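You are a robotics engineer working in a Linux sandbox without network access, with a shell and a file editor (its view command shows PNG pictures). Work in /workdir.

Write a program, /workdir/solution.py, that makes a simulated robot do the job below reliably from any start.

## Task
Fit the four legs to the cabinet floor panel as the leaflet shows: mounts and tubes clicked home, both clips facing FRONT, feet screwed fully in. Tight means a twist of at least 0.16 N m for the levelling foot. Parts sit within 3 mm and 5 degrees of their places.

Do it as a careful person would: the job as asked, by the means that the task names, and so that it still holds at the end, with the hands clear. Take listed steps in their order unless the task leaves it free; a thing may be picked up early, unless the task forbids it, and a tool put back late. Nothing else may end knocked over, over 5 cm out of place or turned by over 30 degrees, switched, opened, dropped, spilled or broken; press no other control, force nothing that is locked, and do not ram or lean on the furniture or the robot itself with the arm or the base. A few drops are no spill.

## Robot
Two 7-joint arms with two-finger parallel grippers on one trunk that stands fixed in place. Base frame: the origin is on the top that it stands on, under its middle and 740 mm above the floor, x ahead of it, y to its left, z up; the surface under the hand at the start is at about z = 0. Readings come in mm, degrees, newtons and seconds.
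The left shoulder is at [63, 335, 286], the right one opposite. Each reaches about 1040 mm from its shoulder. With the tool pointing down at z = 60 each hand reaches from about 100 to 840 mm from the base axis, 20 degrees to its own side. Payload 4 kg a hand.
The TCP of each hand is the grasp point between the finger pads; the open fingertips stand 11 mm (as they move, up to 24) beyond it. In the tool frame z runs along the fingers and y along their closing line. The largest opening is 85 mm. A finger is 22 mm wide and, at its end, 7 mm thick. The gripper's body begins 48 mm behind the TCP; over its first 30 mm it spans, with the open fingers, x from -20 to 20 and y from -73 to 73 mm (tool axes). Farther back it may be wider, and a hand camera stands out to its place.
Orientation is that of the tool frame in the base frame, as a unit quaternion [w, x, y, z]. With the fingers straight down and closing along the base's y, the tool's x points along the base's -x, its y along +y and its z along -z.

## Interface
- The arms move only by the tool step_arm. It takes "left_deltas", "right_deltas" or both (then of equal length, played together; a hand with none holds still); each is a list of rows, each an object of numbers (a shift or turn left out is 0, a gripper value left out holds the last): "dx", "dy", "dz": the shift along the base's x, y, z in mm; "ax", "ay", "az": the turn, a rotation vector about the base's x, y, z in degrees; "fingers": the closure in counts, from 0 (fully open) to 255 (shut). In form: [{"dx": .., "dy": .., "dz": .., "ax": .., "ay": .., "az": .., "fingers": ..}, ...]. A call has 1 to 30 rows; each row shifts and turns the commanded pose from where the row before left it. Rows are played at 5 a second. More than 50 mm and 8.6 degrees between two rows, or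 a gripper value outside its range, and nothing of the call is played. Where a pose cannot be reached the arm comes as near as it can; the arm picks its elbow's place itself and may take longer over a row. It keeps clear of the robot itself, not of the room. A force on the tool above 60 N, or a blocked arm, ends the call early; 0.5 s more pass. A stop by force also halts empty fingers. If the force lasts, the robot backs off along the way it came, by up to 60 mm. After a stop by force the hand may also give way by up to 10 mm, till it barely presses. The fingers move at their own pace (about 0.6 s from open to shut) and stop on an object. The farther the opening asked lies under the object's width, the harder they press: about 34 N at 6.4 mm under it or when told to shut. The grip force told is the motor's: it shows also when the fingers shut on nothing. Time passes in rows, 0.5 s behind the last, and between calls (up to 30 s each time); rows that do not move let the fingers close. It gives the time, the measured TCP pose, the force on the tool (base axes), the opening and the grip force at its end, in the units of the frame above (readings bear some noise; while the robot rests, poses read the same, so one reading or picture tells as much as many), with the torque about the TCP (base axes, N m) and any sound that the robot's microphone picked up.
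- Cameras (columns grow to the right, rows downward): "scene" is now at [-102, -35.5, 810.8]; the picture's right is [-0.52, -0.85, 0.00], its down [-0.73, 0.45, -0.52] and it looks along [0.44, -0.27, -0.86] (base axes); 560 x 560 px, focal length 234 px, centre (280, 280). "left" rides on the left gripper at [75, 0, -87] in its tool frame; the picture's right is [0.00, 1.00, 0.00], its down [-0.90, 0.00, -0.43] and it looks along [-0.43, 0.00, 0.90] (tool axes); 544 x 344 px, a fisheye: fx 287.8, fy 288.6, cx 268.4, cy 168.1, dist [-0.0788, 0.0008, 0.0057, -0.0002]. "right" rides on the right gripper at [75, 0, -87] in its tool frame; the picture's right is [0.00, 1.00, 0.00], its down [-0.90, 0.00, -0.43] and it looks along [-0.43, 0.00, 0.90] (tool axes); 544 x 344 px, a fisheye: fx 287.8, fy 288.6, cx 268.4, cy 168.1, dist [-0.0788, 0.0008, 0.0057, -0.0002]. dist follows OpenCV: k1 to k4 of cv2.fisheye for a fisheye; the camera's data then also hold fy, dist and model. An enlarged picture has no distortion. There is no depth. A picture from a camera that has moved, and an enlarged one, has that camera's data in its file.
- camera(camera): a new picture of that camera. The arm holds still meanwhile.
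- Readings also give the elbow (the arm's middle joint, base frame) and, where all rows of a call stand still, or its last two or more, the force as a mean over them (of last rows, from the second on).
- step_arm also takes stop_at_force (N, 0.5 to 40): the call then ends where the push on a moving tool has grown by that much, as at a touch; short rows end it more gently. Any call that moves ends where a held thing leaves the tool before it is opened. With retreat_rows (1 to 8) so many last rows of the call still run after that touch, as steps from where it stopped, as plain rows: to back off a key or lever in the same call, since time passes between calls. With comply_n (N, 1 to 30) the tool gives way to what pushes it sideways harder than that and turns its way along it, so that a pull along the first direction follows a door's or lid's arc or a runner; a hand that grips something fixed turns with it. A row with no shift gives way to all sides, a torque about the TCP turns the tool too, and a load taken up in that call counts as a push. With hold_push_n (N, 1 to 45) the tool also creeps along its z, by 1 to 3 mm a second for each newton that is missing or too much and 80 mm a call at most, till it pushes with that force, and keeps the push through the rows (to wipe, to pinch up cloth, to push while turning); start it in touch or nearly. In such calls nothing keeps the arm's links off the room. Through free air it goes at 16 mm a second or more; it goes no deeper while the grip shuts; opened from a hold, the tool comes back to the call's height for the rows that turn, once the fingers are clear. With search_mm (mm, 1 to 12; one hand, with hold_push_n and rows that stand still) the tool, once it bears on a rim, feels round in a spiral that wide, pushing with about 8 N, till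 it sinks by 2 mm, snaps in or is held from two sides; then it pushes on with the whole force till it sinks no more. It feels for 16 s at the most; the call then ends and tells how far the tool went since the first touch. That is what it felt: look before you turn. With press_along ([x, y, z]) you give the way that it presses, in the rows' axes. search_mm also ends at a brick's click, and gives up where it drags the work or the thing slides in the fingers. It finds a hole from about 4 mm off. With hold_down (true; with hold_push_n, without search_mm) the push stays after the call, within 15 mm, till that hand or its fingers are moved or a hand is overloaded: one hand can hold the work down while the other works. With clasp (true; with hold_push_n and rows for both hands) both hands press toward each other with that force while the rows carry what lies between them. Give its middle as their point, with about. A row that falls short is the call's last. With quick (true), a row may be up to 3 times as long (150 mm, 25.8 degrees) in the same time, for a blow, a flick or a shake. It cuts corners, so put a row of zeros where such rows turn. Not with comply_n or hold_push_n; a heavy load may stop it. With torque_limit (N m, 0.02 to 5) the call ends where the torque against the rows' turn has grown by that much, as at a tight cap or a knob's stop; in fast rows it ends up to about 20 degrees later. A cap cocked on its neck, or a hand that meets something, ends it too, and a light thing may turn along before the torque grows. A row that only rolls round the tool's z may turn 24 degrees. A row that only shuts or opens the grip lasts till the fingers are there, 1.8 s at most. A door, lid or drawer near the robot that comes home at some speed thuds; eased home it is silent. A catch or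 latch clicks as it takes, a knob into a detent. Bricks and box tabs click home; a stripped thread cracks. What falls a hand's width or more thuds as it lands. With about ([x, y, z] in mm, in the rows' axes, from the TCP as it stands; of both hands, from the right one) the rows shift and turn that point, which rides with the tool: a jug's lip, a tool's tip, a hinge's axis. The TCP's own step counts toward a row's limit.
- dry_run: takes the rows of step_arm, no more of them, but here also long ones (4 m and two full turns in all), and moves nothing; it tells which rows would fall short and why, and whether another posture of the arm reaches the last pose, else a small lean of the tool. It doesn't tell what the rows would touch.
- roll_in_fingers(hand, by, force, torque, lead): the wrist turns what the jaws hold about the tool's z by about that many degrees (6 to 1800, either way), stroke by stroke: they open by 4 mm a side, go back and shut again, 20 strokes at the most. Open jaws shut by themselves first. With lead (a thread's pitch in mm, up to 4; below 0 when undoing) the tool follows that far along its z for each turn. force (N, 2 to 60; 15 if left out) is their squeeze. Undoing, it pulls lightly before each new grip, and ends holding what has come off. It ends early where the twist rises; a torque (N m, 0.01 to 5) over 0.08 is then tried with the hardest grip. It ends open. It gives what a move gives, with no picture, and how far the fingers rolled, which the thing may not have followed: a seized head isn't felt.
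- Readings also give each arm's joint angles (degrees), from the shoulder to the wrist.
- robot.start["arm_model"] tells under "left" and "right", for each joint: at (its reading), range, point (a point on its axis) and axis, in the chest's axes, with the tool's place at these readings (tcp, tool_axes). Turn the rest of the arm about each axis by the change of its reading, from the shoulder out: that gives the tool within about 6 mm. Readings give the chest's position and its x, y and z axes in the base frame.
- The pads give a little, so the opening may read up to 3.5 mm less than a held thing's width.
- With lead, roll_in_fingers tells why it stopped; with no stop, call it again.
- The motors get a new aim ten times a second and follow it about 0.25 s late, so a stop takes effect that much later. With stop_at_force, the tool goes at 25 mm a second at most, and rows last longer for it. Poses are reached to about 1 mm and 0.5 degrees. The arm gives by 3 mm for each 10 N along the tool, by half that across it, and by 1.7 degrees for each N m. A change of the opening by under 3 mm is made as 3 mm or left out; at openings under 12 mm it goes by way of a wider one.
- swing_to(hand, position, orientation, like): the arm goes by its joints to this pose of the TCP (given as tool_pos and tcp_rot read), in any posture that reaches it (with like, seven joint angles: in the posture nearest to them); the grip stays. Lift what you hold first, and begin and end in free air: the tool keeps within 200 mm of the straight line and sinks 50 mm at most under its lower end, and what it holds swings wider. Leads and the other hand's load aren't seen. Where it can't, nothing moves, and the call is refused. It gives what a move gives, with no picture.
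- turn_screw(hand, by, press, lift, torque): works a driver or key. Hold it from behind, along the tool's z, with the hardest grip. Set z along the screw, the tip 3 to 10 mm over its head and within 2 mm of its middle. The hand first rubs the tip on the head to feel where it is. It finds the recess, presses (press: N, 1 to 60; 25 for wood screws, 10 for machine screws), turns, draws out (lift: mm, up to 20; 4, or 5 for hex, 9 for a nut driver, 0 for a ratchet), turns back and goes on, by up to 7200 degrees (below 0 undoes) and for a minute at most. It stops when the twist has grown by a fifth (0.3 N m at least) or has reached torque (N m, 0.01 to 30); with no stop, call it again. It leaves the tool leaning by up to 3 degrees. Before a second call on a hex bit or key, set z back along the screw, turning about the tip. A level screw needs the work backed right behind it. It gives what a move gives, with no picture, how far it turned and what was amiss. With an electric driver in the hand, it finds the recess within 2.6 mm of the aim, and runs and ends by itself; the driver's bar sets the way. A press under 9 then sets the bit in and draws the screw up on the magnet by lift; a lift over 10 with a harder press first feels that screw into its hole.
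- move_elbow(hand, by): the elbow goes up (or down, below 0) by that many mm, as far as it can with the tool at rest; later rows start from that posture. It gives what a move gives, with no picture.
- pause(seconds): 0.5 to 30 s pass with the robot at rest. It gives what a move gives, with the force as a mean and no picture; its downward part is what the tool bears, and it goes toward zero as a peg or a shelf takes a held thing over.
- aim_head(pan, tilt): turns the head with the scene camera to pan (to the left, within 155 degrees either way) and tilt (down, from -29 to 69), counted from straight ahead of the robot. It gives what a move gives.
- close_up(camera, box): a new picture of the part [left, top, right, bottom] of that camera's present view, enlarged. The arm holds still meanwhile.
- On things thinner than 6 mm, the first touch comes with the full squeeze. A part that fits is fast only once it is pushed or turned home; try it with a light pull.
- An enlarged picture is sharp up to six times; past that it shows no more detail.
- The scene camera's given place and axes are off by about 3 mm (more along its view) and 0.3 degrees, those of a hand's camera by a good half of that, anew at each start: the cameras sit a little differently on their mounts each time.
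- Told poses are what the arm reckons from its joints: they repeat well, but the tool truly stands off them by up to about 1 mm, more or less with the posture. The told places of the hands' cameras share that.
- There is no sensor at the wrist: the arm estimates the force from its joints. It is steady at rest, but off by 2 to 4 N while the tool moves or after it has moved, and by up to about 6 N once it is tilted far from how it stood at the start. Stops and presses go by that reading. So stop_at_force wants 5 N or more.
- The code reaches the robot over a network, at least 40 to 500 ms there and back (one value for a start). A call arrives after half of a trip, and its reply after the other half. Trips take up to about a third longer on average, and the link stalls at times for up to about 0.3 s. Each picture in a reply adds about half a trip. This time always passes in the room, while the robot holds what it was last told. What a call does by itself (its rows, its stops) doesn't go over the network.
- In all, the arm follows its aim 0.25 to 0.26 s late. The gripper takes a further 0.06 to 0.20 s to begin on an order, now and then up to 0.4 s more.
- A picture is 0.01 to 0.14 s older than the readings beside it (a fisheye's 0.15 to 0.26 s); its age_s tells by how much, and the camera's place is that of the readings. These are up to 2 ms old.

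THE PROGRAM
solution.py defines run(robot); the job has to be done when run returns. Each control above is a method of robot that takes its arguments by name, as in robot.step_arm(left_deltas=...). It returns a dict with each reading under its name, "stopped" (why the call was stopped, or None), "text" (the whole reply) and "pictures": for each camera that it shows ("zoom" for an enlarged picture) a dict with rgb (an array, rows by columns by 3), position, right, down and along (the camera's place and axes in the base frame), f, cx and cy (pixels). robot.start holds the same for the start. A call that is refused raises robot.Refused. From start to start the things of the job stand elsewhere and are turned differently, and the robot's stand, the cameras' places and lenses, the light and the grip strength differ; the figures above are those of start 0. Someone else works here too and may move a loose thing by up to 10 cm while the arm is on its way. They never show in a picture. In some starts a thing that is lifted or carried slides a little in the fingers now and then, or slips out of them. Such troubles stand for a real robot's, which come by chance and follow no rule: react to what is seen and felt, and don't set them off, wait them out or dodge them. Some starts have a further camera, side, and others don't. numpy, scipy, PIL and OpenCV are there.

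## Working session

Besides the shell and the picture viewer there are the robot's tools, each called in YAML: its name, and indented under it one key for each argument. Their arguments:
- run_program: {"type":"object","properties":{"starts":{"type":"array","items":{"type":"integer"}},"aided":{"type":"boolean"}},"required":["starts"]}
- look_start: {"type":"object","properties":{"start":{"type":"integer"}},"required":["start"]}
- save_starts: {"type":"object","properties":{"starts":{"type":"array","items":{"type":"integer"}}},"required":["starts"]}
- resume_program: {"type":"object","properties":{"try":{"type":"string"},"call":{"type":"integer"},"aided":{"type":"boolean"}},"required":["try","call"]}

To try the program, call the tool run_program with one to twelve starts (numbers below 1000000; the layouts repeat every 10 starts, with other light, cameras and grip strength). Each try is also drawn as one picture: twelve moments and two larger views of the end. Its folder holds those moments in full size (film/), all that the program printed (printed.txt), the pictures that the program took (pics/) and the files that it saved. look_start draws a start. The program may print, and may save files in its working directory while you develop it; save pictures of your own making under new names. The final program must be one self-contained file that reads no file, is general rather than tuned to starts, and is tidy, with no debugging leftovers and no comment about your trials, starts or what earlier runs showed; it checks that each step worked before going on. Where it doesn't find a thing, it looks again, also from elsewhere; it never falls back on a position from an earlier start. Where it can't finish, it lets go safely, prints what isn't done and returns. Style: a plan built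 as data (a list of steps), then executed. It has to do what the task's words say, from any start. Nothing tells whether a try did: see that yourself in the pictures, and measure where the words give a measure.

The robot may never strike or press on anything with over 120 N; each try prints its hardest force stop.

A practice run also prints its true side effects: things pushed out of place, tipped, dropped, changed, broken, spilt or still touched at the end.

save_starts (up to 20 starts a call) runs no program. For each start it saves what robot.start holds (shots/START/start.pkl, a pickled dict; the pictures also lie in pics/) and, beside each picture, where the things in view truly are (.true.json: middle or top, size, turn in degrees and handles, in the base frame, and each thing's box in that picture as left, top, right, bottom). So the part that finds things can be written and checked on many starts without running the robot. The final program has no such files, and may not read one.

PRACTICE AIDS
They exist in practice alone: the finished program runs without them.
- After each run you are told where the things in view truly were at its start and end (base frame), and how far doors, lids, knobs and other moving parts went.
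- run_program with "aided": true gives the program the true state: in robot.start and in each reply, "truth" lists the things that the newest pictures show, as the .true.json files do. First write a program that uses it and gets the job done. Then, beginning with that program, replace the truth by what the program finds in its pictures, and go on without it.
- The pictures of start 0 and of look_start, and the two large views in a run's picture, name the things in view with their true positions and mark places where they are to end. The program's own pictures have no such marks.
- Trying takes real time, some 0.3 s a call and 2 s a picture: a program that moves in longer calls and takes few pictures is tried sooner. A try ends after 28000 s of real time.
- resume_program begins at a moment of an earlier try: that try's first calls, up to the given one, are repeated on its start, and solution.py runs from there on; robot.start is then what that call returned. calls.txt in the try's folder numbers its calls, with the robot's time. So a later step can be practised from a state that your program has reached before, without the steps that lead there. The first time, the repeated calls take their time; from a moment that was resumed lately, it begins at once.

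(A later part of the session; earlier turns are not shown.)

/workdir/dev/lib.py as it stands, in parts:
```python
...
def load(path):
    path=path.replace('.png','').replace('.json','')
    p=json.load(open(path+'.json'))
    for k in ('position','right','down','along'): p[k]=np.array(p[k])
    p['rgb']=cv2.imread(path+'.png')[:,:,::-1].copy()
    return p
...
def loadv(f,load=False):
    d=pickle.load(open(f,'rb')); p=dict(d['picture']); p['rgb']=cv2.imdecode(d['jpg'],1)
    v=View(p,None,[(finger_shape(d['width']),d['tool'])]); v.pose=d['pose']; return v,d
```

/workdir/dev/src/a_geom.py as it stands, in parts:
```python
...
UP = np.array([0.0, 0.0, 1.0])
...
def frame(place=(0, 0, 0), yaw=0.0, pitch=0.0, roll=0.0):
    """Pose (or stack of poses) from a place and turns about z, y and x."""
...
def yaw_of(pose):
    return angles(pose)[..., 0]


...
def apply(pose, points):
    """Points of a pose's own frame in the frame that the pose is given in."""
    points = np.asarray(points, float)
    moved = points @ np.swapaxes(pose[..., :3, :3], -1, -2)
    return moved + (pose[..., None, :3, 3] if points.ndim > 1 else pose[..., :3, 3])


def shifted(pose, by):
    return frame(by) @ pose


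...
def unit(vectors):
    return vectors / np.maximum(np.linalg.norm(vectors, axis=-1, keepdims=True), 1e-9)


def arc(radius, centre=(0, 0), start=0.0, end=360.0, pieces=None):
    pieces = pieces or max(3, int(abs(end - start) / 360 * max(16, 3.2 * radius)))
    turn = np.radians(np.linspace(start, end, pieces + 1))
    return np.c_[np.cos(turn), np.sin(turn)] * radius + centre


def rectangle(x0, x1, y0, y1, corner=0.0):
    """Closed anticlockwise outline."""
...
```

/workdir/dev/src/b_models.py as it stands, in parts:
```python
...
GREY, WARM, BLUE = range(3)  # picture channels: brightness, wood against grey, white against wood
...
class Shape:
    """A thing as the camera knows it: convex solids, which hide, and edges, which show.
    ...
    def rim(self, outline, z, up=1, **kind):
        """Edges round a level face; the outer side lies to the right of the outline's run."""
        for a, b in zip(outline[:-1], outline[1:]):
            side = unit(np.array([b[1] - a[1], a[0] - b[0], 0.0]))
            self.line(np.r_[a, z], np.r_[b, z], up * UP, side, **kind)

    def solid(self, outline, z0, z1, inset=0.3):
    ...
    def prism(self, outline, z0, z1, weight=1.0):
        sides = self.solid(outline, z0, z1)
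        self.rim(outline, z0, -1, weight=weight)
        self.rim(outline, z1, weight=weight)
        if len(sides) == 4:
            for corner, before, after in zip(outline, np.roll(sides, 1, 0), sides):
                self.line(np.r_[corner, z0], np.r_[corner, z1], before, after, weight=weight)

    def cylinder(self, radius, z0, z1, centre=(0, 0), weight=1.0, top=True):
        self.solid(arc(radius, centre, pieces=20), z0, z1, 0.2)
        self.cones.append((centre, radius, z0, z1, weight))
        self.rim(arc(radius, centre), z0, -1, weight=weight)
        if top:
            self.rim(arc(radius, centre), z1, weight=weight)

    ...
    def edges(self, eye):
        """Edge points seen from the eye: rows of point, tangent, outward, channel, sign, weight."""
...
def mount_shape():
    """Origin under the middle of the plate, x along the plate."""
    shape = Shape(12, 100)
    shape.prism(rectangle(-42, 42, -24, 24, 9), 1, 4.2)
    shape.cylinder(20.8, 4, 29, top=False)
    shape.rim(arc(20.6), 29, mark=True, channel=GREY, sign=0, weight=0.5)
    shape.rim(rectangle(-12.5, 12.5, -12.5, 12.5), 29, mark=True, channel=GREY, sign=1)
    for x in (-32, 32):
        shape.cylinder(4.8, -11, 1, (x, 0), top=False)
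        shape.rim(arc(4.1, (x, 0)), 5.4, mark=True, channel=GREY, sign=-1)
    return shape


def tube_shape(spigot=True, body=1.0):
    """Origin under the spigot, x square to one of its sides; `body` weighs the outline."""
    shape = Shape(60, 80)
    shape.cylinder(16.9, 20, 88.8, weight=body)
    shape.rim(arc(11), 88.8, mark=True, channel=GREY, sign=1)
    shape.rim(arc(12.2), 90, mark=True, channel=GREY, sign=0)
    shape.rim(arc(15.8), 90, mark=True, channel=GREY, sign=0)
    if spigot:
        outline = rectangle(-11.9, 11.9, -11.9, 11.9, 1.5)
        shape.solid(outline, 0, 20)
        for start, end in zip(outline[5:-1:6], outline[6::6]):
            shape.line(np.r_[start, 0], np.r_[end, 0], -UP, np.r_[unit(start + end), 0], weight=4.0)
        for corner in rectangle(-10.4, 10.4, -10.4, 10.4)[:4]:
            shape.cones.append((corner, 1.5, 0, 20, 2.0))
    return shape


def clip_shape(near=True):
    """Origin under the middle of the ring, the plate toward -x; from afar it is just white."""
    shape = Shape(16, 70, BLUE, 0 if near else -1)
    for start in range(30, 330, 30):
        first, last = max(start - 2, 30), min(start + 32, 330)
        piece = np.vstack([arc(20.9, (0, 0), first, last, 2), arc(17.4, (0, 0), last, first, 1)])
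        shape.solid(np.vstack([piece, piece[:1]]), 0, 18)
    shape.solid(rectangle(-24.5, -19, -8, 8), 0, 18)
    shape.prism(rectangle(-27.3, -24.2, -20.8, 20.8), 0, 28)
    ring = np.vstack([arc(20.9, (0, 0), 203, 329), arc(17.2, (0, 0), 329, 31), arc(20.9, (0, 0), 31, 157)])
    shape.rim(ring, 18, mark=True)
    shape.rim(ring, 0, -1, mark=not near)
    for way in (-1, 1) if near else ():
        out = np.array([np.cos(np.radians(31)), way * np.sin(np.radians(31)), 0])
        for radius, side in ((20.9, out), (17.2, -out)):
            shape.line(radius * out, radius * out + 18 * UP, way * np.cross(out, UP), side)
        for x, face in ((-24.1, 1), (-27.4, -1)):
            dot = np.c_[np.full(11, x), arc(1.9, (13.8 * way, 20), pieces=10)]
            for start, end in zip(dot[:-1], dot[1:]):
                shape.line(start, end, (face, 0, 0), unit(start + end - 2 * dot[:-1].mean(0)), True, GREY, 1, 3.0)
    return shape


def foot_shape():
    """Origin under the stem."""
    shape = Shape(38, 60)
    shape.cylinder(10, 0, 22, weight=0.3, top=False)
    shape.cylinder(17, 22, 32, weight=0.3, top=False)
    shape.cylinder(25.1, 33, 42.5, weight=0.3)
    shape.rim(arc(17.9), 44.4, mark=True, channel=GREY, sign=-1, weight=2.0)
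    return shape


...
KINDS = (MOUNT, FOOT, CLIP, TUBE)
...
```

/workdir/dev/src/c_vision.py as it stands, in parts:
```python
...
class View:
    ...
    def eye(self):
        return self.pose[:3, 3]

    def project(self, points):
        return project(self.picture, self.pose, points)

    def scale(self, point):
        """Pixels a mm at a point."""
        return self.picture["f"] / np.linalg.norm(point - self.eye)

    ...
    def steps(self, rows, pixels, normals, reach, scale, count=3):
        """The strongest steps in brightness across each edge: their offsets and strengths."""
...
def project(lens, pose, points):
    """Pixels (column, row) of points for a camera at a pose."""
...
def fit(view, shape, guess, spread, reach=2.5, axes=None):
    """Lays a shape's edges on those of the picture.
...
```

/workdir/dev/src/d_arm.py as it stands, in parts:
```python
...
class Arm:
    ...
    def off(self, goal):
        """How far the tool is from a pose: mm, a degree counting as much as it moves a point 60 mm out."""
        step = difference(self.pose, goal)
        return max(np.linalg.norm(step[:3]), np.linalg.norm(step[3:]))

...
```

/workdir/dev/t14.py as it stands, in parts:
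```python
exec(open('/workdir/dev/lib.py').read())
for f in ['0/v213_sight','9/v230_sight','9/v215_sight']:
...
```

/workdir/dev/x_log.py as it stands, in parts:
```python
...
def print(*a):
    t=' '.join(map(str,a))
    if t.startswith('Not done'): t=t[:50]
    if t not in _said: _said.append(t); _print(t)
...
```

```bash
cd /workdir/dev; cat > t15.py <<'E'
exec(open('/workdir/dev/lib.py').read())
want=sys.argv[1]; K={k.name:k for k in KINDS}[want]; S=K.shape
def group(r):
    x,y,z=r[:3]; rad=np.hypot(x,y); vert=abs(r[5])>0.9
    if want=='clip':
        if r[9]==GREY: return 'dot%+d'%(1 if x>-26 else -1)
        if x<-24: return 'plate_'+('side' if vert else 'z%d'%round(z))+('_in' if x>-24.3 else '_out' if x<-27.2 else '_end')
        if vert: return 'gap_vert'
        if abs(np.degrees(np.arctan2(abs(y),x))-31)<0.5: return 'gap_z%d'%round(z)
        return 'ring_r%d_z%d'%(round(rad),round(z))
    if want=='mount':
        if r[9]==GREY: return 'peg' if z<10 else 'sock' if max(abs(x),abs(y))<13 else 'bossrim'
        return 'vert' if vert else 'z%.0f'%z
    if want=='tube': return ('vert%d'%(z>20) if vert else 'r%d_z%d'%(round(rad) if z>1 else 0,round(z)))
    return 'vert%d'%round(rad) if vert else 'r%d_z%d'%(round(rad),round(z))
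rowsA=[];G={};nv=0;used=[]
for f in sorted(glob.glob(f'/workdir/runs/{sys.argv[2]}/v*.pkl')):
    d=pickle.load(open(f,'rb'))
    if not d.get('kind') or not d['kind'][0].startswith(want) or d['score']<0.6: continue
    inhand='load' in f
    if want=='tube' and not inhand: S=K.standing
    else: S=K.shape
    t=[t for t in d['truth'] if want in t['name'] and np.linalg.norm(np.array(t['centre'])-apply(d['fit'],K.top/2*UP))<16]
    if not t or t[0]['tilt']>0: continue
    v,_=loadv(f)
    if not inhand and d['load'] is not None: continue
    g=frame(d['fit'][:3,3],yaw_of(d['fit'])); g=shifted(g,apply(d['fit'],K.contact*UP)-apply(g,K.contact*UP))
    p,sc,n=fit(v,S,g,[2,2,2,.01,.01,3])
    rows,px,nr=v.edges(S,p); scale=v.scale(p[:3,3]); off,st=v.steps(rows,px,nr,1.2*scale,scale)
    j=np.argmax(st*np.exp(-0.5*(off/scale/0.7)**2),1); o=off[np.arange(len(j)),j]/scale; s_=st[np.arange(len(j)),j]
    P=rows[:,:3]; rate=lambda D:np.sum((v.project(apply(p,P+0.1*D))-px)*nr,1)/(0.1*scale)
    e=np.eye(3); side=unit(rows[:,6:9]*[1,1,0])
    R=[rate(e[0]),rate(e[1]),rate(e[2]),rate(np.cross(UP,P)*np.pi/180)]; rs=rate(side); ro=rate(rows[:,6:9])
    for i,r in enumerate(rows):
        if s_[i]>0.5 and abs(o[i])<1.2:
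            k=group(r); gi=G.setdefault(k,len(G))
            rowsA.append((nv,[x[i] for x in R],gi,(ro[i] if k.startswith('dot') else rs[i],R[2][i],R[0][i]*(k[:3] in('dot','pla'))),o[i]))
    zknown=None if inhand else min((0,8,10,19,28,48,108,96),key=lambda z:abs(z-p[2,3]))-p[2,3]
    used.append(zknown); nv+=1
N=4*nv+3*len(G); A=np.zeros((len(rowsA),N)); b=np.array([r[4] for r in rowsA])
for i,(vi,R,gi,g,o) in enumerate(rowsA): A[i,4*vi:4*vi+4]=R; A[i,4*nv+3*gi:4*nv+3*gi+3]=g
pr=np.r_[np.concatenate([[.1,.1,.1 if z is None else 3,.1] for z in used]),np.full(3*len(G),1.5)]; p0=np.zeros(N); p0[2:4*nv:4]=[z or 0 for z in used]
w=np.ones(len(b))
for it in range(8):
    x=np.linalg.solve(A.T*w@A/0.3**2+np.diag(pr**2),A.T*w@b/0.3**2+pr**2*p0); r=b-A@x; w=np.exp(-0.5*(r/0.3)**2)
print(want,nv,'views',sum(z is None for z in used),'in hand; rms',np.sqrt(np.average(r**2,weights=w)).round(2))
gi=np.array([r[2] for r in rowsA])
print('; '.join('%s n%d %s'%(k,w[gi==i].sum(),x[4*nv+3*i:4*nv+3*i+(3 if want=='clip' else 2)]) for k,i in sorted(G.items())))
E
for k in clip mount tube foot; do python3 t15.py $k '015_*'; done
```

```text
clip 21 views 12 in hand; rms 0.09
dot+1 n408 [0.06 0.44 0.12]; gap_vert n285 [0.13 0.   0.  ]; gap_z0 n45 [-0.03  0.56  0.  ]; gap_z18 n79 [ 0.45 -0.39  0.  ]; plate_side_in n413 [-0.2  0.  -0.5]; plate_z0_in n16 [-0.18  0.25 -0.18]; plate_z28_end n44 [ 0.    0.01 -0.  ]; plate_z28_out n193 [ 0.51 -0.28 -0.51]; ring_r17_z0 n162 [-0.1   2.27  0.  ]; ring_r17_z18 n823 [-0.02 -0.65  0.  ]; ring_r21_z0 n281 [0.09 1.42 0.  ]; ring_r21_z18 n793 [ 0.12 -0.6   0.  ]
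mount 65 views 41 in hand; rms 0.14
bossrim n3138 [-0.08 -0.47]; peg n883 [-0.04  0.27]; sock n2147 [ 0.06 -0.53]; vert n6 [0.3 0. ]; z1 n2367 [-0.24 -1.  ]; z4 n2064 [-0.19  0.14]
tube 52 views 28 in hand; rms 0.14
r0_z0 n226 [0.39 1.55]; r11_z89 n1405 [ 0.33 -0.12]; r12_z90 n1229 [ 0.13 -0.21]; r16_z90 n1536 [ 0.26 -0.29]; r17_z20 n524 [ 0.03 -0.64]; r17_z89 n712 [-0.02  0.01]; vert0 n146 [-0.08  0.  ]; vert1 n1939 [ 0.01 -0.  ]
foot 23 views 8 in hand; rms 0.19
r10_z0 n5 [ 0.2  -0.07]; r18_z44 n1215 [0.06 0.59]; r25_z33 n188 [0.22 0.24]; r25_z42 n517 [0.08 0.53]; vert25 n90 [0.39 0.  ]
```

```bash
cd /workdir/dev; python3 - <<'E'
p='src/b_models.py'; s=open(p).read()
s=s.replace('''    shape.prism(rectangle(-42, 42, -24, 24, 9), 1, 4.2)
    shape.cylinder(20.8, 4, 29, top=False)
    shape.rim(arc(20.6), 29, mark=True, channel=GREY, sign=0, weight=0.5)
    shape.rim(rectangle(-12.5, 12.5, -12.5, 12.5), 29, mark=True, channel=GREY, sign=1)
    for x in (-32, 32):
        shape.cylinder(4.8, -11, 1, (x, 0), top=False)
        shape.rim(arc(4.1, (x, 0)), 5.4,''','''    shape.prism(rectangle(-41.8, 41.8, -23.8, 23.8, 9), 0, 4.3)
    shape.cylinder(20.9, 4, 28.5, top=False)
    shape.rim(arc(20.5), 28.5, mark=True, channel=GREY, sign=0, weight=0.5)
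    shape.rim(rectangle(-12.55, 12.55, -12.55, 12.55), 28.5, mark=True, channel=GREY, sign=1)
    for x in (-32, 32):
        shape.cylinder(4.8, -11, 0, (x, 0), top=False)
        shape.rim(arc(4.1, (x, 0)), 5.7,''')
s=s.replace('''cylinder(16.9, 20, 88.8''','''cylinder(16.9, 19.5, 88.8''').replace("arc(11), 88.8","arc(11.3), 88.7").replace("arc(12.2), 90","arc(12.3), 89.8").replace("arc(15.8), 90","arc(16), 89.8")
s=s.replace("shape.solid(outline, 0, 20)","shape.solid(outline, 0.5, 20)").replace("np.r_[start, 0], np.r_[end, 0], -UP","np.r_[start, 0.5], np.r_[end, 0.5], -UP").replace("(corner, 1.5, 0, 20, 2.0)","(corner, 1.5, 0.5, 20, 2.0)")
a=s.index('    shape = Shape(16, 70'); b=s.index('def foot_shape')
c=s[a:b].replace("20.9","21").replace("piece[:1]]), 0, 18)","piece[:1]]), 1.8, 17.4)").replace("-8, 8), 0, 18)","-8, 8), 1.8, 17.4)")
c=c.replace("-27.3, -24.2, -20.8, 20.8), 0, 28)","-27.7, -24.6, -20.8, 20.8), 0.2, 27.7)").replace("ring, 18,","ring, 17.4,").replace("ring, 0, -1","ring, 1.8, -1").replace("radius * out, radius * out + 18 * UP","radius * out + 1.8 * UP, radius * out + 17.4 * UP").replace("(13.8 * way, 20)","(13.8 * way, 20.4)").replace("((-24.1, 1), (-27.4, -1))","((-24, 1), (-28.2, -1))").replace("329","330").replace("31","30")
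s=s[:a]+c+s[b:]
s=s.replace("cylinder(25.1, 33, 42.5","cylinder(25.3, 33.2, 43").replace("arc(17.9), 44.4","arc(18), 45")
open(p,'w').write(s)
E
for k in clip mount tube; do python3 t15.py $k '015_*'; done; python3 t10.py clip '015_start[138]' | sed 's/c\[[^]]*\]//g'
cat > lg.sh <<'E'
#!/bin/bash
# lg.sh run from_regex nlines
grep -m1 -A$3 -- "$2" /workdir/runs/$1/log.txt | grep -v 'PICK\|INSERT' | sed "s/ \+/ /g; s/\[ /[/g; s/stopped in row \([0-9]*\)[^:]*: the force on the tool changed.*pose now l[a-z]*/STOP\1/; s/, 'press_along': \[0, 0, -1\]//; s/'//g; s/stop_at_force/saf/; s/sight_load/L/; s/ contact//; s/ step//; s/score/s/" | cut -c1-${4:-200}
E
chmod +x lg.sh; ./lg.sh 015_start8 'screw the back left' 48 170
```

```text
clip 21 views 12 in hand; rms 0.07
dot+1 n409 [ 0.06  0.07 -0.01]; gap_vert n270 [-0.07  0.    0.  ]; plate_side_end n421 [-0.19 -0.   -0.23]; plate_z0_end n38 [-0.19  0.46 -0.19]; plate_z28_end n45 [0.01 0.27 0.  ]; plate_z28_out n200 [ 0.    1.01 -0.01]; ring_r17_z17 n831 [-0.01  0.03  0.  ]; ring_r17_z2 n344 [-0.05  0.76  0.  ]; ring_r18_z17 n40 [0.08 0.17 0.  ]; ring_r18_z2 n22 [-0.01  0.04  0.  ]; ring_r20_z17 n40 [0.07 0.14 0.  ]; ring_r20_z2 n23 [ 0.   -0.11  0.  ]; ring_r21_z17 n782 [0.01 0.08 0.  ]; ring_r21_z2 n281 [ 0.   -0.18  0.  ]
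mount 65 views 41 in hand; rms 0.14
bossrim n3228 [-0.01  0.06]; peg n867 [-0.04 -0.01]; sock n2363 [ 0.03 -0.  ]; vert n5 [ 0.38 -0.  ]; z0 n2361 [-0.02  0.08]; z4 n2040 [0.   0.09]
tube 52 views 28 in hand; rms 0.14
r0_z0 n219 [0.35 0.98]; r11_z89 n1410 [ 0.03 -0.06]; r12_z90 n1216 [ 0.04 -0.06]; r16_z90 n1534 [ 0.07 -0.13]; r17_z20 n513 [ 0.02 -0.24]; r17_z89 n705 [-0.02 -0.03]; vert0 n123 [-0.09  0.  ]; vert1 n1970 [0.02 0.  ]
1 205 -0.4>-0.4 s0.88 l0.8/0  | 207 -0.3>-0.2 s0.81 l2.2/3  | 211 -0.4>-0.4 s0.89 l2.4/3  | 216 0.2>0.2 s0.79 l1.5/1  | 219 -0.2>-0.2 s0.89 l2.8/4  | 223 -0.2>-0.2 s0.85 l1.9/1  | 229 0.0>-0.1 s0.88 l2.4/3  | 243 0.1>0.0 s0.86 l0.6/0  | 245 0.4>0.4 s0.81 l2.1/2  | 249 0.6>0.6 s0.91 l1.4/2  | 254 -0.5>-0.5 s0.81 l1.9/2  | 259 0.6>0.6 s0.90 l1.9/3  | 264 -0.4>-0.4 s0.79 l0.4/0  | 270 0.0>-0.0 s0.90 l1.7/2 
3 214 0.1>0.1 s0.86 l0.9/0  | 216 0.4>0.4 s0.90 l1.8/2  | 222 0.3>0.3 s0.90 l2.0/3  | 227 -0.3>-0.3 s0.87 l1.7/1  | 230 0.4>0.4 s0.88 l2.7/3  | 235 0.3>0.3 s0.85 l1.6/1  | 239 0.3>0.3 s0.87 l2.5/3  | 243 0.2>0.2 s0.81 l1.0/0  | 249 -0.4>-0.4 s0.82 l1.9/3  | 261 -0.3>-0.3 s0.85 l0.5/0  | 263 0.1>0.1 s0.87 l1.4/2  | 266 0.1>0.0 s0.84 l2.1/3  | 269 0.1>0.0 s0.84 l2.1/3  | 272 -0.5>-0.5 s0.85 l1.7/2  | 275 0.2>0.2 s0.83 l2.3/3 
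8 213 0.3>0.3 s0.95 l0.8/0  | 215 0.3>0.5 s0.92 l4.3/5  | 220 0.1>0.3 s0.93 l1.7/3  | 225 -0.3>-0.2 s0.91 l2.3/2  | 229 0.0>0.2 s0.94 l2.7/3  | 233 -0.5>-0.4 s0.92 l3.0/2  | 239 0.2>0.4 s0.95 l2.8/4  | 253 0.0>0.0 s0.91 l0.7/0  | 255 0.4>0.4 s0.93 l5.0/6  | 258 0.6>0.6 s0.92 l1.9/3  | 262 0.6>0.6 s0.90 l1.7/1  | 268 0.5>0.5 s0.93 l2.3/3  | 272 0.7>0.6 s0.92 l1.1/1  | 278 0.8>0.7 s0.93 l2.5/4 
t 0.14272618293762207 0.3246413126643972
 482.7 ===== screw the back left foot tight call 301
 482.7 strokes (right, 0.0, -94.0, 156.0) 
 487.3 #302 r 20 [455.6 -84.6 199.3 156.6 0.1 -0.1] F [0.3 -0.4 -0.4] T [-0.05, -0.14, 0.0] w 67.9 foot(456,-85,131)173/0 ount(456,-85,28)-90/0 tube(456,-85,73)1/0
 487.3 sight [455.4 -84.7 109.1 0.7 0.2 -0. ] d [-0.5 0.4 1.1 -0. 0.2 0. ] s 0.94 n 147
 489.1 #304 r 5 [455.9 -85.1 160.1 156.5 0.1 -0.1] F [0.2 0.2 -0.2] T [-0.11, 0.01, 0.08] w 67.9 foot(456,-85,131)173/0 ount(456,-85,28)-90/0 tube(456,-85,73)1/0
 490.1 #305 r 2 [455.9 -85.2 160. 157. 0.1 -0.1] F [1.8 0.9 -0.2] T [-0.21, 0.22, 0.01] w 67.9 foot(456,-85,131)173/0 ount(456,-85,28)-90/0 tube(456,-85,73)1/0
 491.0 #306 r 2 [456.1 -85.1 158.4 156.6 -0.4 -0. ] F [2.2 -1. 0.5] T [0.07, 0.31, -0.07] w 67.9 foot(456,-85,131)173/0 ount(456,-85,28)-90/0 tube(456,-85,73)1/0
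 492.0 #307 r 2 [455.4 -84.9 160. 156.7 0.3 -0.1] F [-0.2 -0.2 -0.1] T [-0.02, -0.07, -0.16] w 67.9 foot(456,-85,131)173/0 ount(456,-85,28)-90/0 tube(456,-85,73)1/0
 493.7 #308 r 1 [455.4 -84.9 160.2 156.7 0.3 -0.1] F [0. 0.6 -0.5] T [-0.14, -0.04, -0.17] w 51.5 foot(456,-85,131)173/0 ount(456,-85,28)-90/0 tube(456,-85,73)1/0
 501.4 #309 r 15 {torque_limit: 0.35} [455.6 -85.4 157.7 -93.1 0.4 0.1] F [2.2 -0.4 -1.6] T [-0.06, 0.18, 0.14] w 51.5 foot(456,-85,128)-77/0 ount(456,-85,28)-90/0 tube(4
 502.5 #310 r 1 [455.6 -85.4 157.7 -93.1 0.4 0.1] F [2.1 -0.3 -1.7] T [-0.03, 0.19, 0.15] w 67.9 foot(456,-85,128)-77/0 ount(456,-85,28)-90/0 tube(456,-85,73)1/0
 506.4 #311 r 15 [455.7 -85.2 157.5 156.8 0.1 0.1] F [2.3 0.2 -0.2] T [-0.19, 0.33, 0.01] w 67.9 foot(456,-85,128)-77/0 ount(456,-85,28)-90/0 tube(456,-85,73)1/0
 507.3 #312 r 2 [455.6 -85.1 156.6 156.7 0.1 0.1] F [0.2 0.9 -0.7] T [-0.31, 0.04, 0.03] w 67.9 foot(456,-85,128)-77/0 ount(456,-85,28)-90/0 tube(456,-85,73)1/0
 508.8 #313 r 1 [455.5 -85.2 156.7 156.7 0.1 0.1] F [0.3 0.9 -0.6] T [-0.3, 0.08, 0.05] w 52.1 foot(456,-85,128)-77/0 ount(456,-85,28)-90/0 tube(456,-85,73)1/0
 513.1 #314 r 15 {torque_limit: 0.35} [455.5 -84.6 154.2 -93.8 0.2 -0. ] F [-1.1 0.4 -0.9] T [0.08, 0.03, -0.06] w 51.5 foot(455,-85,125)33/0 ount(455,-85,28)-89/0 tube(4
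 514.1 #315 r 1 [456.5 -84.7 154.3 -93.3 0.2 -0. ] F [0.5 -0.1 0.5] T [0.0, -0.09, 0.04] w 68.5 foot(455,-85,125)33/0 ount(455,-85,28)-89/0 tube(455,-85,73)1/0
 518.0 #316 r 15 [456. -85.2 154.1 157. 0.1 0.1] F [0.2 0.5 -0.2] T [-0.14, -0.2, 0.09] w 68.5 foot(455,-85,125)33/0 ount(455,-85,28)-89/0 tube(455,-85,73)1/0
 519.6 #317 r 1 [456. -85. 154.3 157. 0.1 0.1] F [0. 0.9 -0.4] T [-0.17, -0.22, 0.13] w 51.5 foot(455,-85,125)33/0 ount(455,-85,28)-89/0 tube(455,-85,73)1/0
 523.9 #318 r 15 {torque_limit: 0.35} [455.9 -84.4 152.1 -93. 0.3 0.2] F [1.1 -0.6 1.1] T [0.36, -0.07, 0.06] w 51.5 foot(456,-85,123)143/0 ount(456,-85,29)-91/0 tube(456
 525.1 #319 r 1 [455.8 -85.5 151.1 -93. 0.3 0.2] F [0.6 0.9 0. ] T [-0.06, -0.03, 0.08] w 68.5 foot(456,-85,123)143/0 ount(456,-85,29)-91/0 tube(456,-85,74)0/0
 529.0 #320 r 15 [456.6 -85.2 151.6 156.9 0.3 -0.2] F [1.2 1. -0.4] T [-0.04, 0.21, -0.12] w 68.5 foot(456,-85,123)143/0 ount(456,-85,29)-91/0 tube(456,-85,74)0/0
 530.0 #321 r 2 [455.6 -84.8 151.3 156.9 -0.1 -0.1] F [1.8 0.9 -0.5] T [0.0, 0.29, -0.07] w 68.5 foot(456,-85,123)143/0 ount(456,-85,29)-91/0 tube(456,-85,74)0/0
 531.6 #322 r 1 [455.5 -84.9 151.3 156.9 -0.2 0.3] F [0.8 -1.5 0. ] T [0.31, 0.18, -0.07] w 51.5 foot(456,-85,123)143/0 ount(456,-85,29)-91/0 tube(456,-85,74)0/0
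 536.4 #323 r 11 {torque_limit: 0.35} [456.3 -85.5 149.9 -22.8 -0.4 0.3] F [3.6 -0.7 -0.8] T [-0.12, 0.14, 0.09] w 51.5 foot(456,-85,121)-37/0 ount(456,-85,29)-91/0 tube(
 537.6 #324 r 1 [455.5 -85.4 149.7 -23. -0.4 0.4] F [1.9 -1. 0.2] T [0.1, 0.28, 0.05] w 68.5 foot(456,-85,121)-37/0 ount(456,-85,29)-91/0 tube(456,-85,74)0/0
 540.6 #325 r 11 [455.4 -85.1 149. 157.2 -0.2 0.3] F [-0.6 -0.7 1. ] T [0.11, -0.11, 0.06] w 68.5 foot(456,-85,121)-37/0 ount(456,-85,29)-91/0 tube(456,-85,74)0/0
 541.6 #326 r 2 [455.4 -85.2 150.1 156.5 -0.2 -0.1] F [0.6 0.3 -0.1] T [-0.04, 0.05, 0.05] w 68.5 foot(456,-85,121)-37/0 ount(456,-85,29)-91/0 tube(456,-85,74)0/0
 542.6 #327 r 2 [456.2 -85.4 148.9 156.5 0.2 -0.2] F [0. 0.4 -0.6] T [-0.12, 0.02, 0.05] w 68.5 foot(456,-85,121)-37/0 ount(456,-85,29)-91/0 tube(456,-85,74)0/0
 543.5 #328 r 2 [455.1 -85. 148.9 157. 0.2 -0.2] F [-0.6 1.1 0.3] T [-0.17, -0.04, 0.01] w 68.5 foot(456,-85,121)-37/0 ount(456,-85,29)-91/0 tube(456,-85,74)0/0
 545.4 #329 r 1 [455.4 -85.1 148.5 157. 0. 0.1] F [0.7 1.3 -0.3] T [-0.29, 0.12, 0.0] w 51.5 foot(456,-85,121)-37/0 ount(456,-85,29)-91/0 tube(456,-85,74)0/0
 552.8 #330 r 30 {torque_limit: 0.2} [455.9 -84.9 147.6 82.6 0. 0.2] F [1.3 3.3 -0.6] T [-0.36, 0.12, 0.13] w 51.5 foot(456,-85,120)-111/0 ount(456,-85,29)-91/0 tube(456,
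 559.9 #331 r 30 {torque_limit: 0.2} [456.3 -85.4 147.1 10.6 -0.1 -0. ] F [0.6 -2.1 0.2] T [0.11, 0.04, 0.03] w 51.5 stopped in row 30 (right hand): the torque grew by th
 561.6 #332 r 1 [456.3 -85.2 145.7 10.6 -0.1 -0. ] F [0.5 0.8 0.8] T [-0.12, 0.07, 0.01] w 67.9 foot(456,-85,119)177/0 ount(456,-85,29)-91/0 tube(456,-85,74)-3/0
 563.2 #333 r 5 [456.1 -85.3 185.9 10.6 -0.2 -0. ] F [0.3 0.9 -0.2] T [-0.06, -0.12, -0.06] w 68.5 foot(456,-85,119)177/0 ount(456,-85,29)-91/0 tube(456,-85,74)-3/0
 563.2 ===== set the back right foot in call 333
 563.2 choose right [412.5 -485.8 8. -0.2 -0. -0. ] grasp [0. -0. 0.] 
 569.1 #334 r 15 [412. -485. 120. 0.3 -0.1 0.1] F [1.4 -0.5 1.2] T [0.09, 0.08, 0.16] w 68.5 foot(410,-482,30)-90/0
 571.4 #335 move r 0 {hand: right, by: 69.86693460843605} [412.4 -485.3 119.7 0.1 0.1 0. ] F [1.9 0.3 -0.2] T [-0.06, 0.21, 0.07] w 68.5 foot(410,-482,30)-90/0
 571.4 sight [410.2 -481.8 9.2 -0.2 -0. -0. ] d [-2.3 4. 1.2 0. -0. 0. ] s 0.92 n 147
 572.6 #337 r 2 [409.9 -481.9 110.4 0. 0.1 0. ] F [1.4 -1.2 -1. ] T [0.13, 0.03, 0.09] w 67.9 foot(410,-482,30)-90/0
 575.4 #338 r 11 {saf: 12} [410.1 -482.1 60.3 -0.5 0.1 0.1] F [1.2 0.1 -1.1] T [-0.02, 0.09, 0.06] w 68.5 foot(410,-482,30)-90/0
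 577.0 #339 r 1 [410.1 -482.2 60.6 -0.5 0.1 0.1] F [1.2 0.1 -1. ] T [0.01, 0.09, 0.08] w 51.5 foot(410,-482,31)-90/1
 579.0 #340 r 7 [410.4 -481.7 101.5 -0.5 -0. 0. ] F [-0.8 0.4 -0.7] T [0.0, -0.17, -0.08] w 51.5 foot(410,-482,71)-90/1
 579.0 L foot [0.1 -0.1 -13.7 -0.3 -0.2 0.4] s 0.91 n 151
 581.5 #342 r 8 [424.4 -293.7 194.1 30.4 -0.2 0.6] F [1.1 -0.7 -1.6] T [0.16, -0.02, -0.04] w 51.5 tube(456,-275,73)-90/0 foot(424,-294,164)-59/0 ount(456,-275,28)-90/0
 581.5 L foot [0.1 -0.1 -13.7 -0.3 -0. 0.6] s 0.93 n 150
 581.5 sight [456. -275. 30. 0.5 -0. -0. ] d [0.9 0.5 2. -0. -0. -0. ] s 0.78 n 246
```

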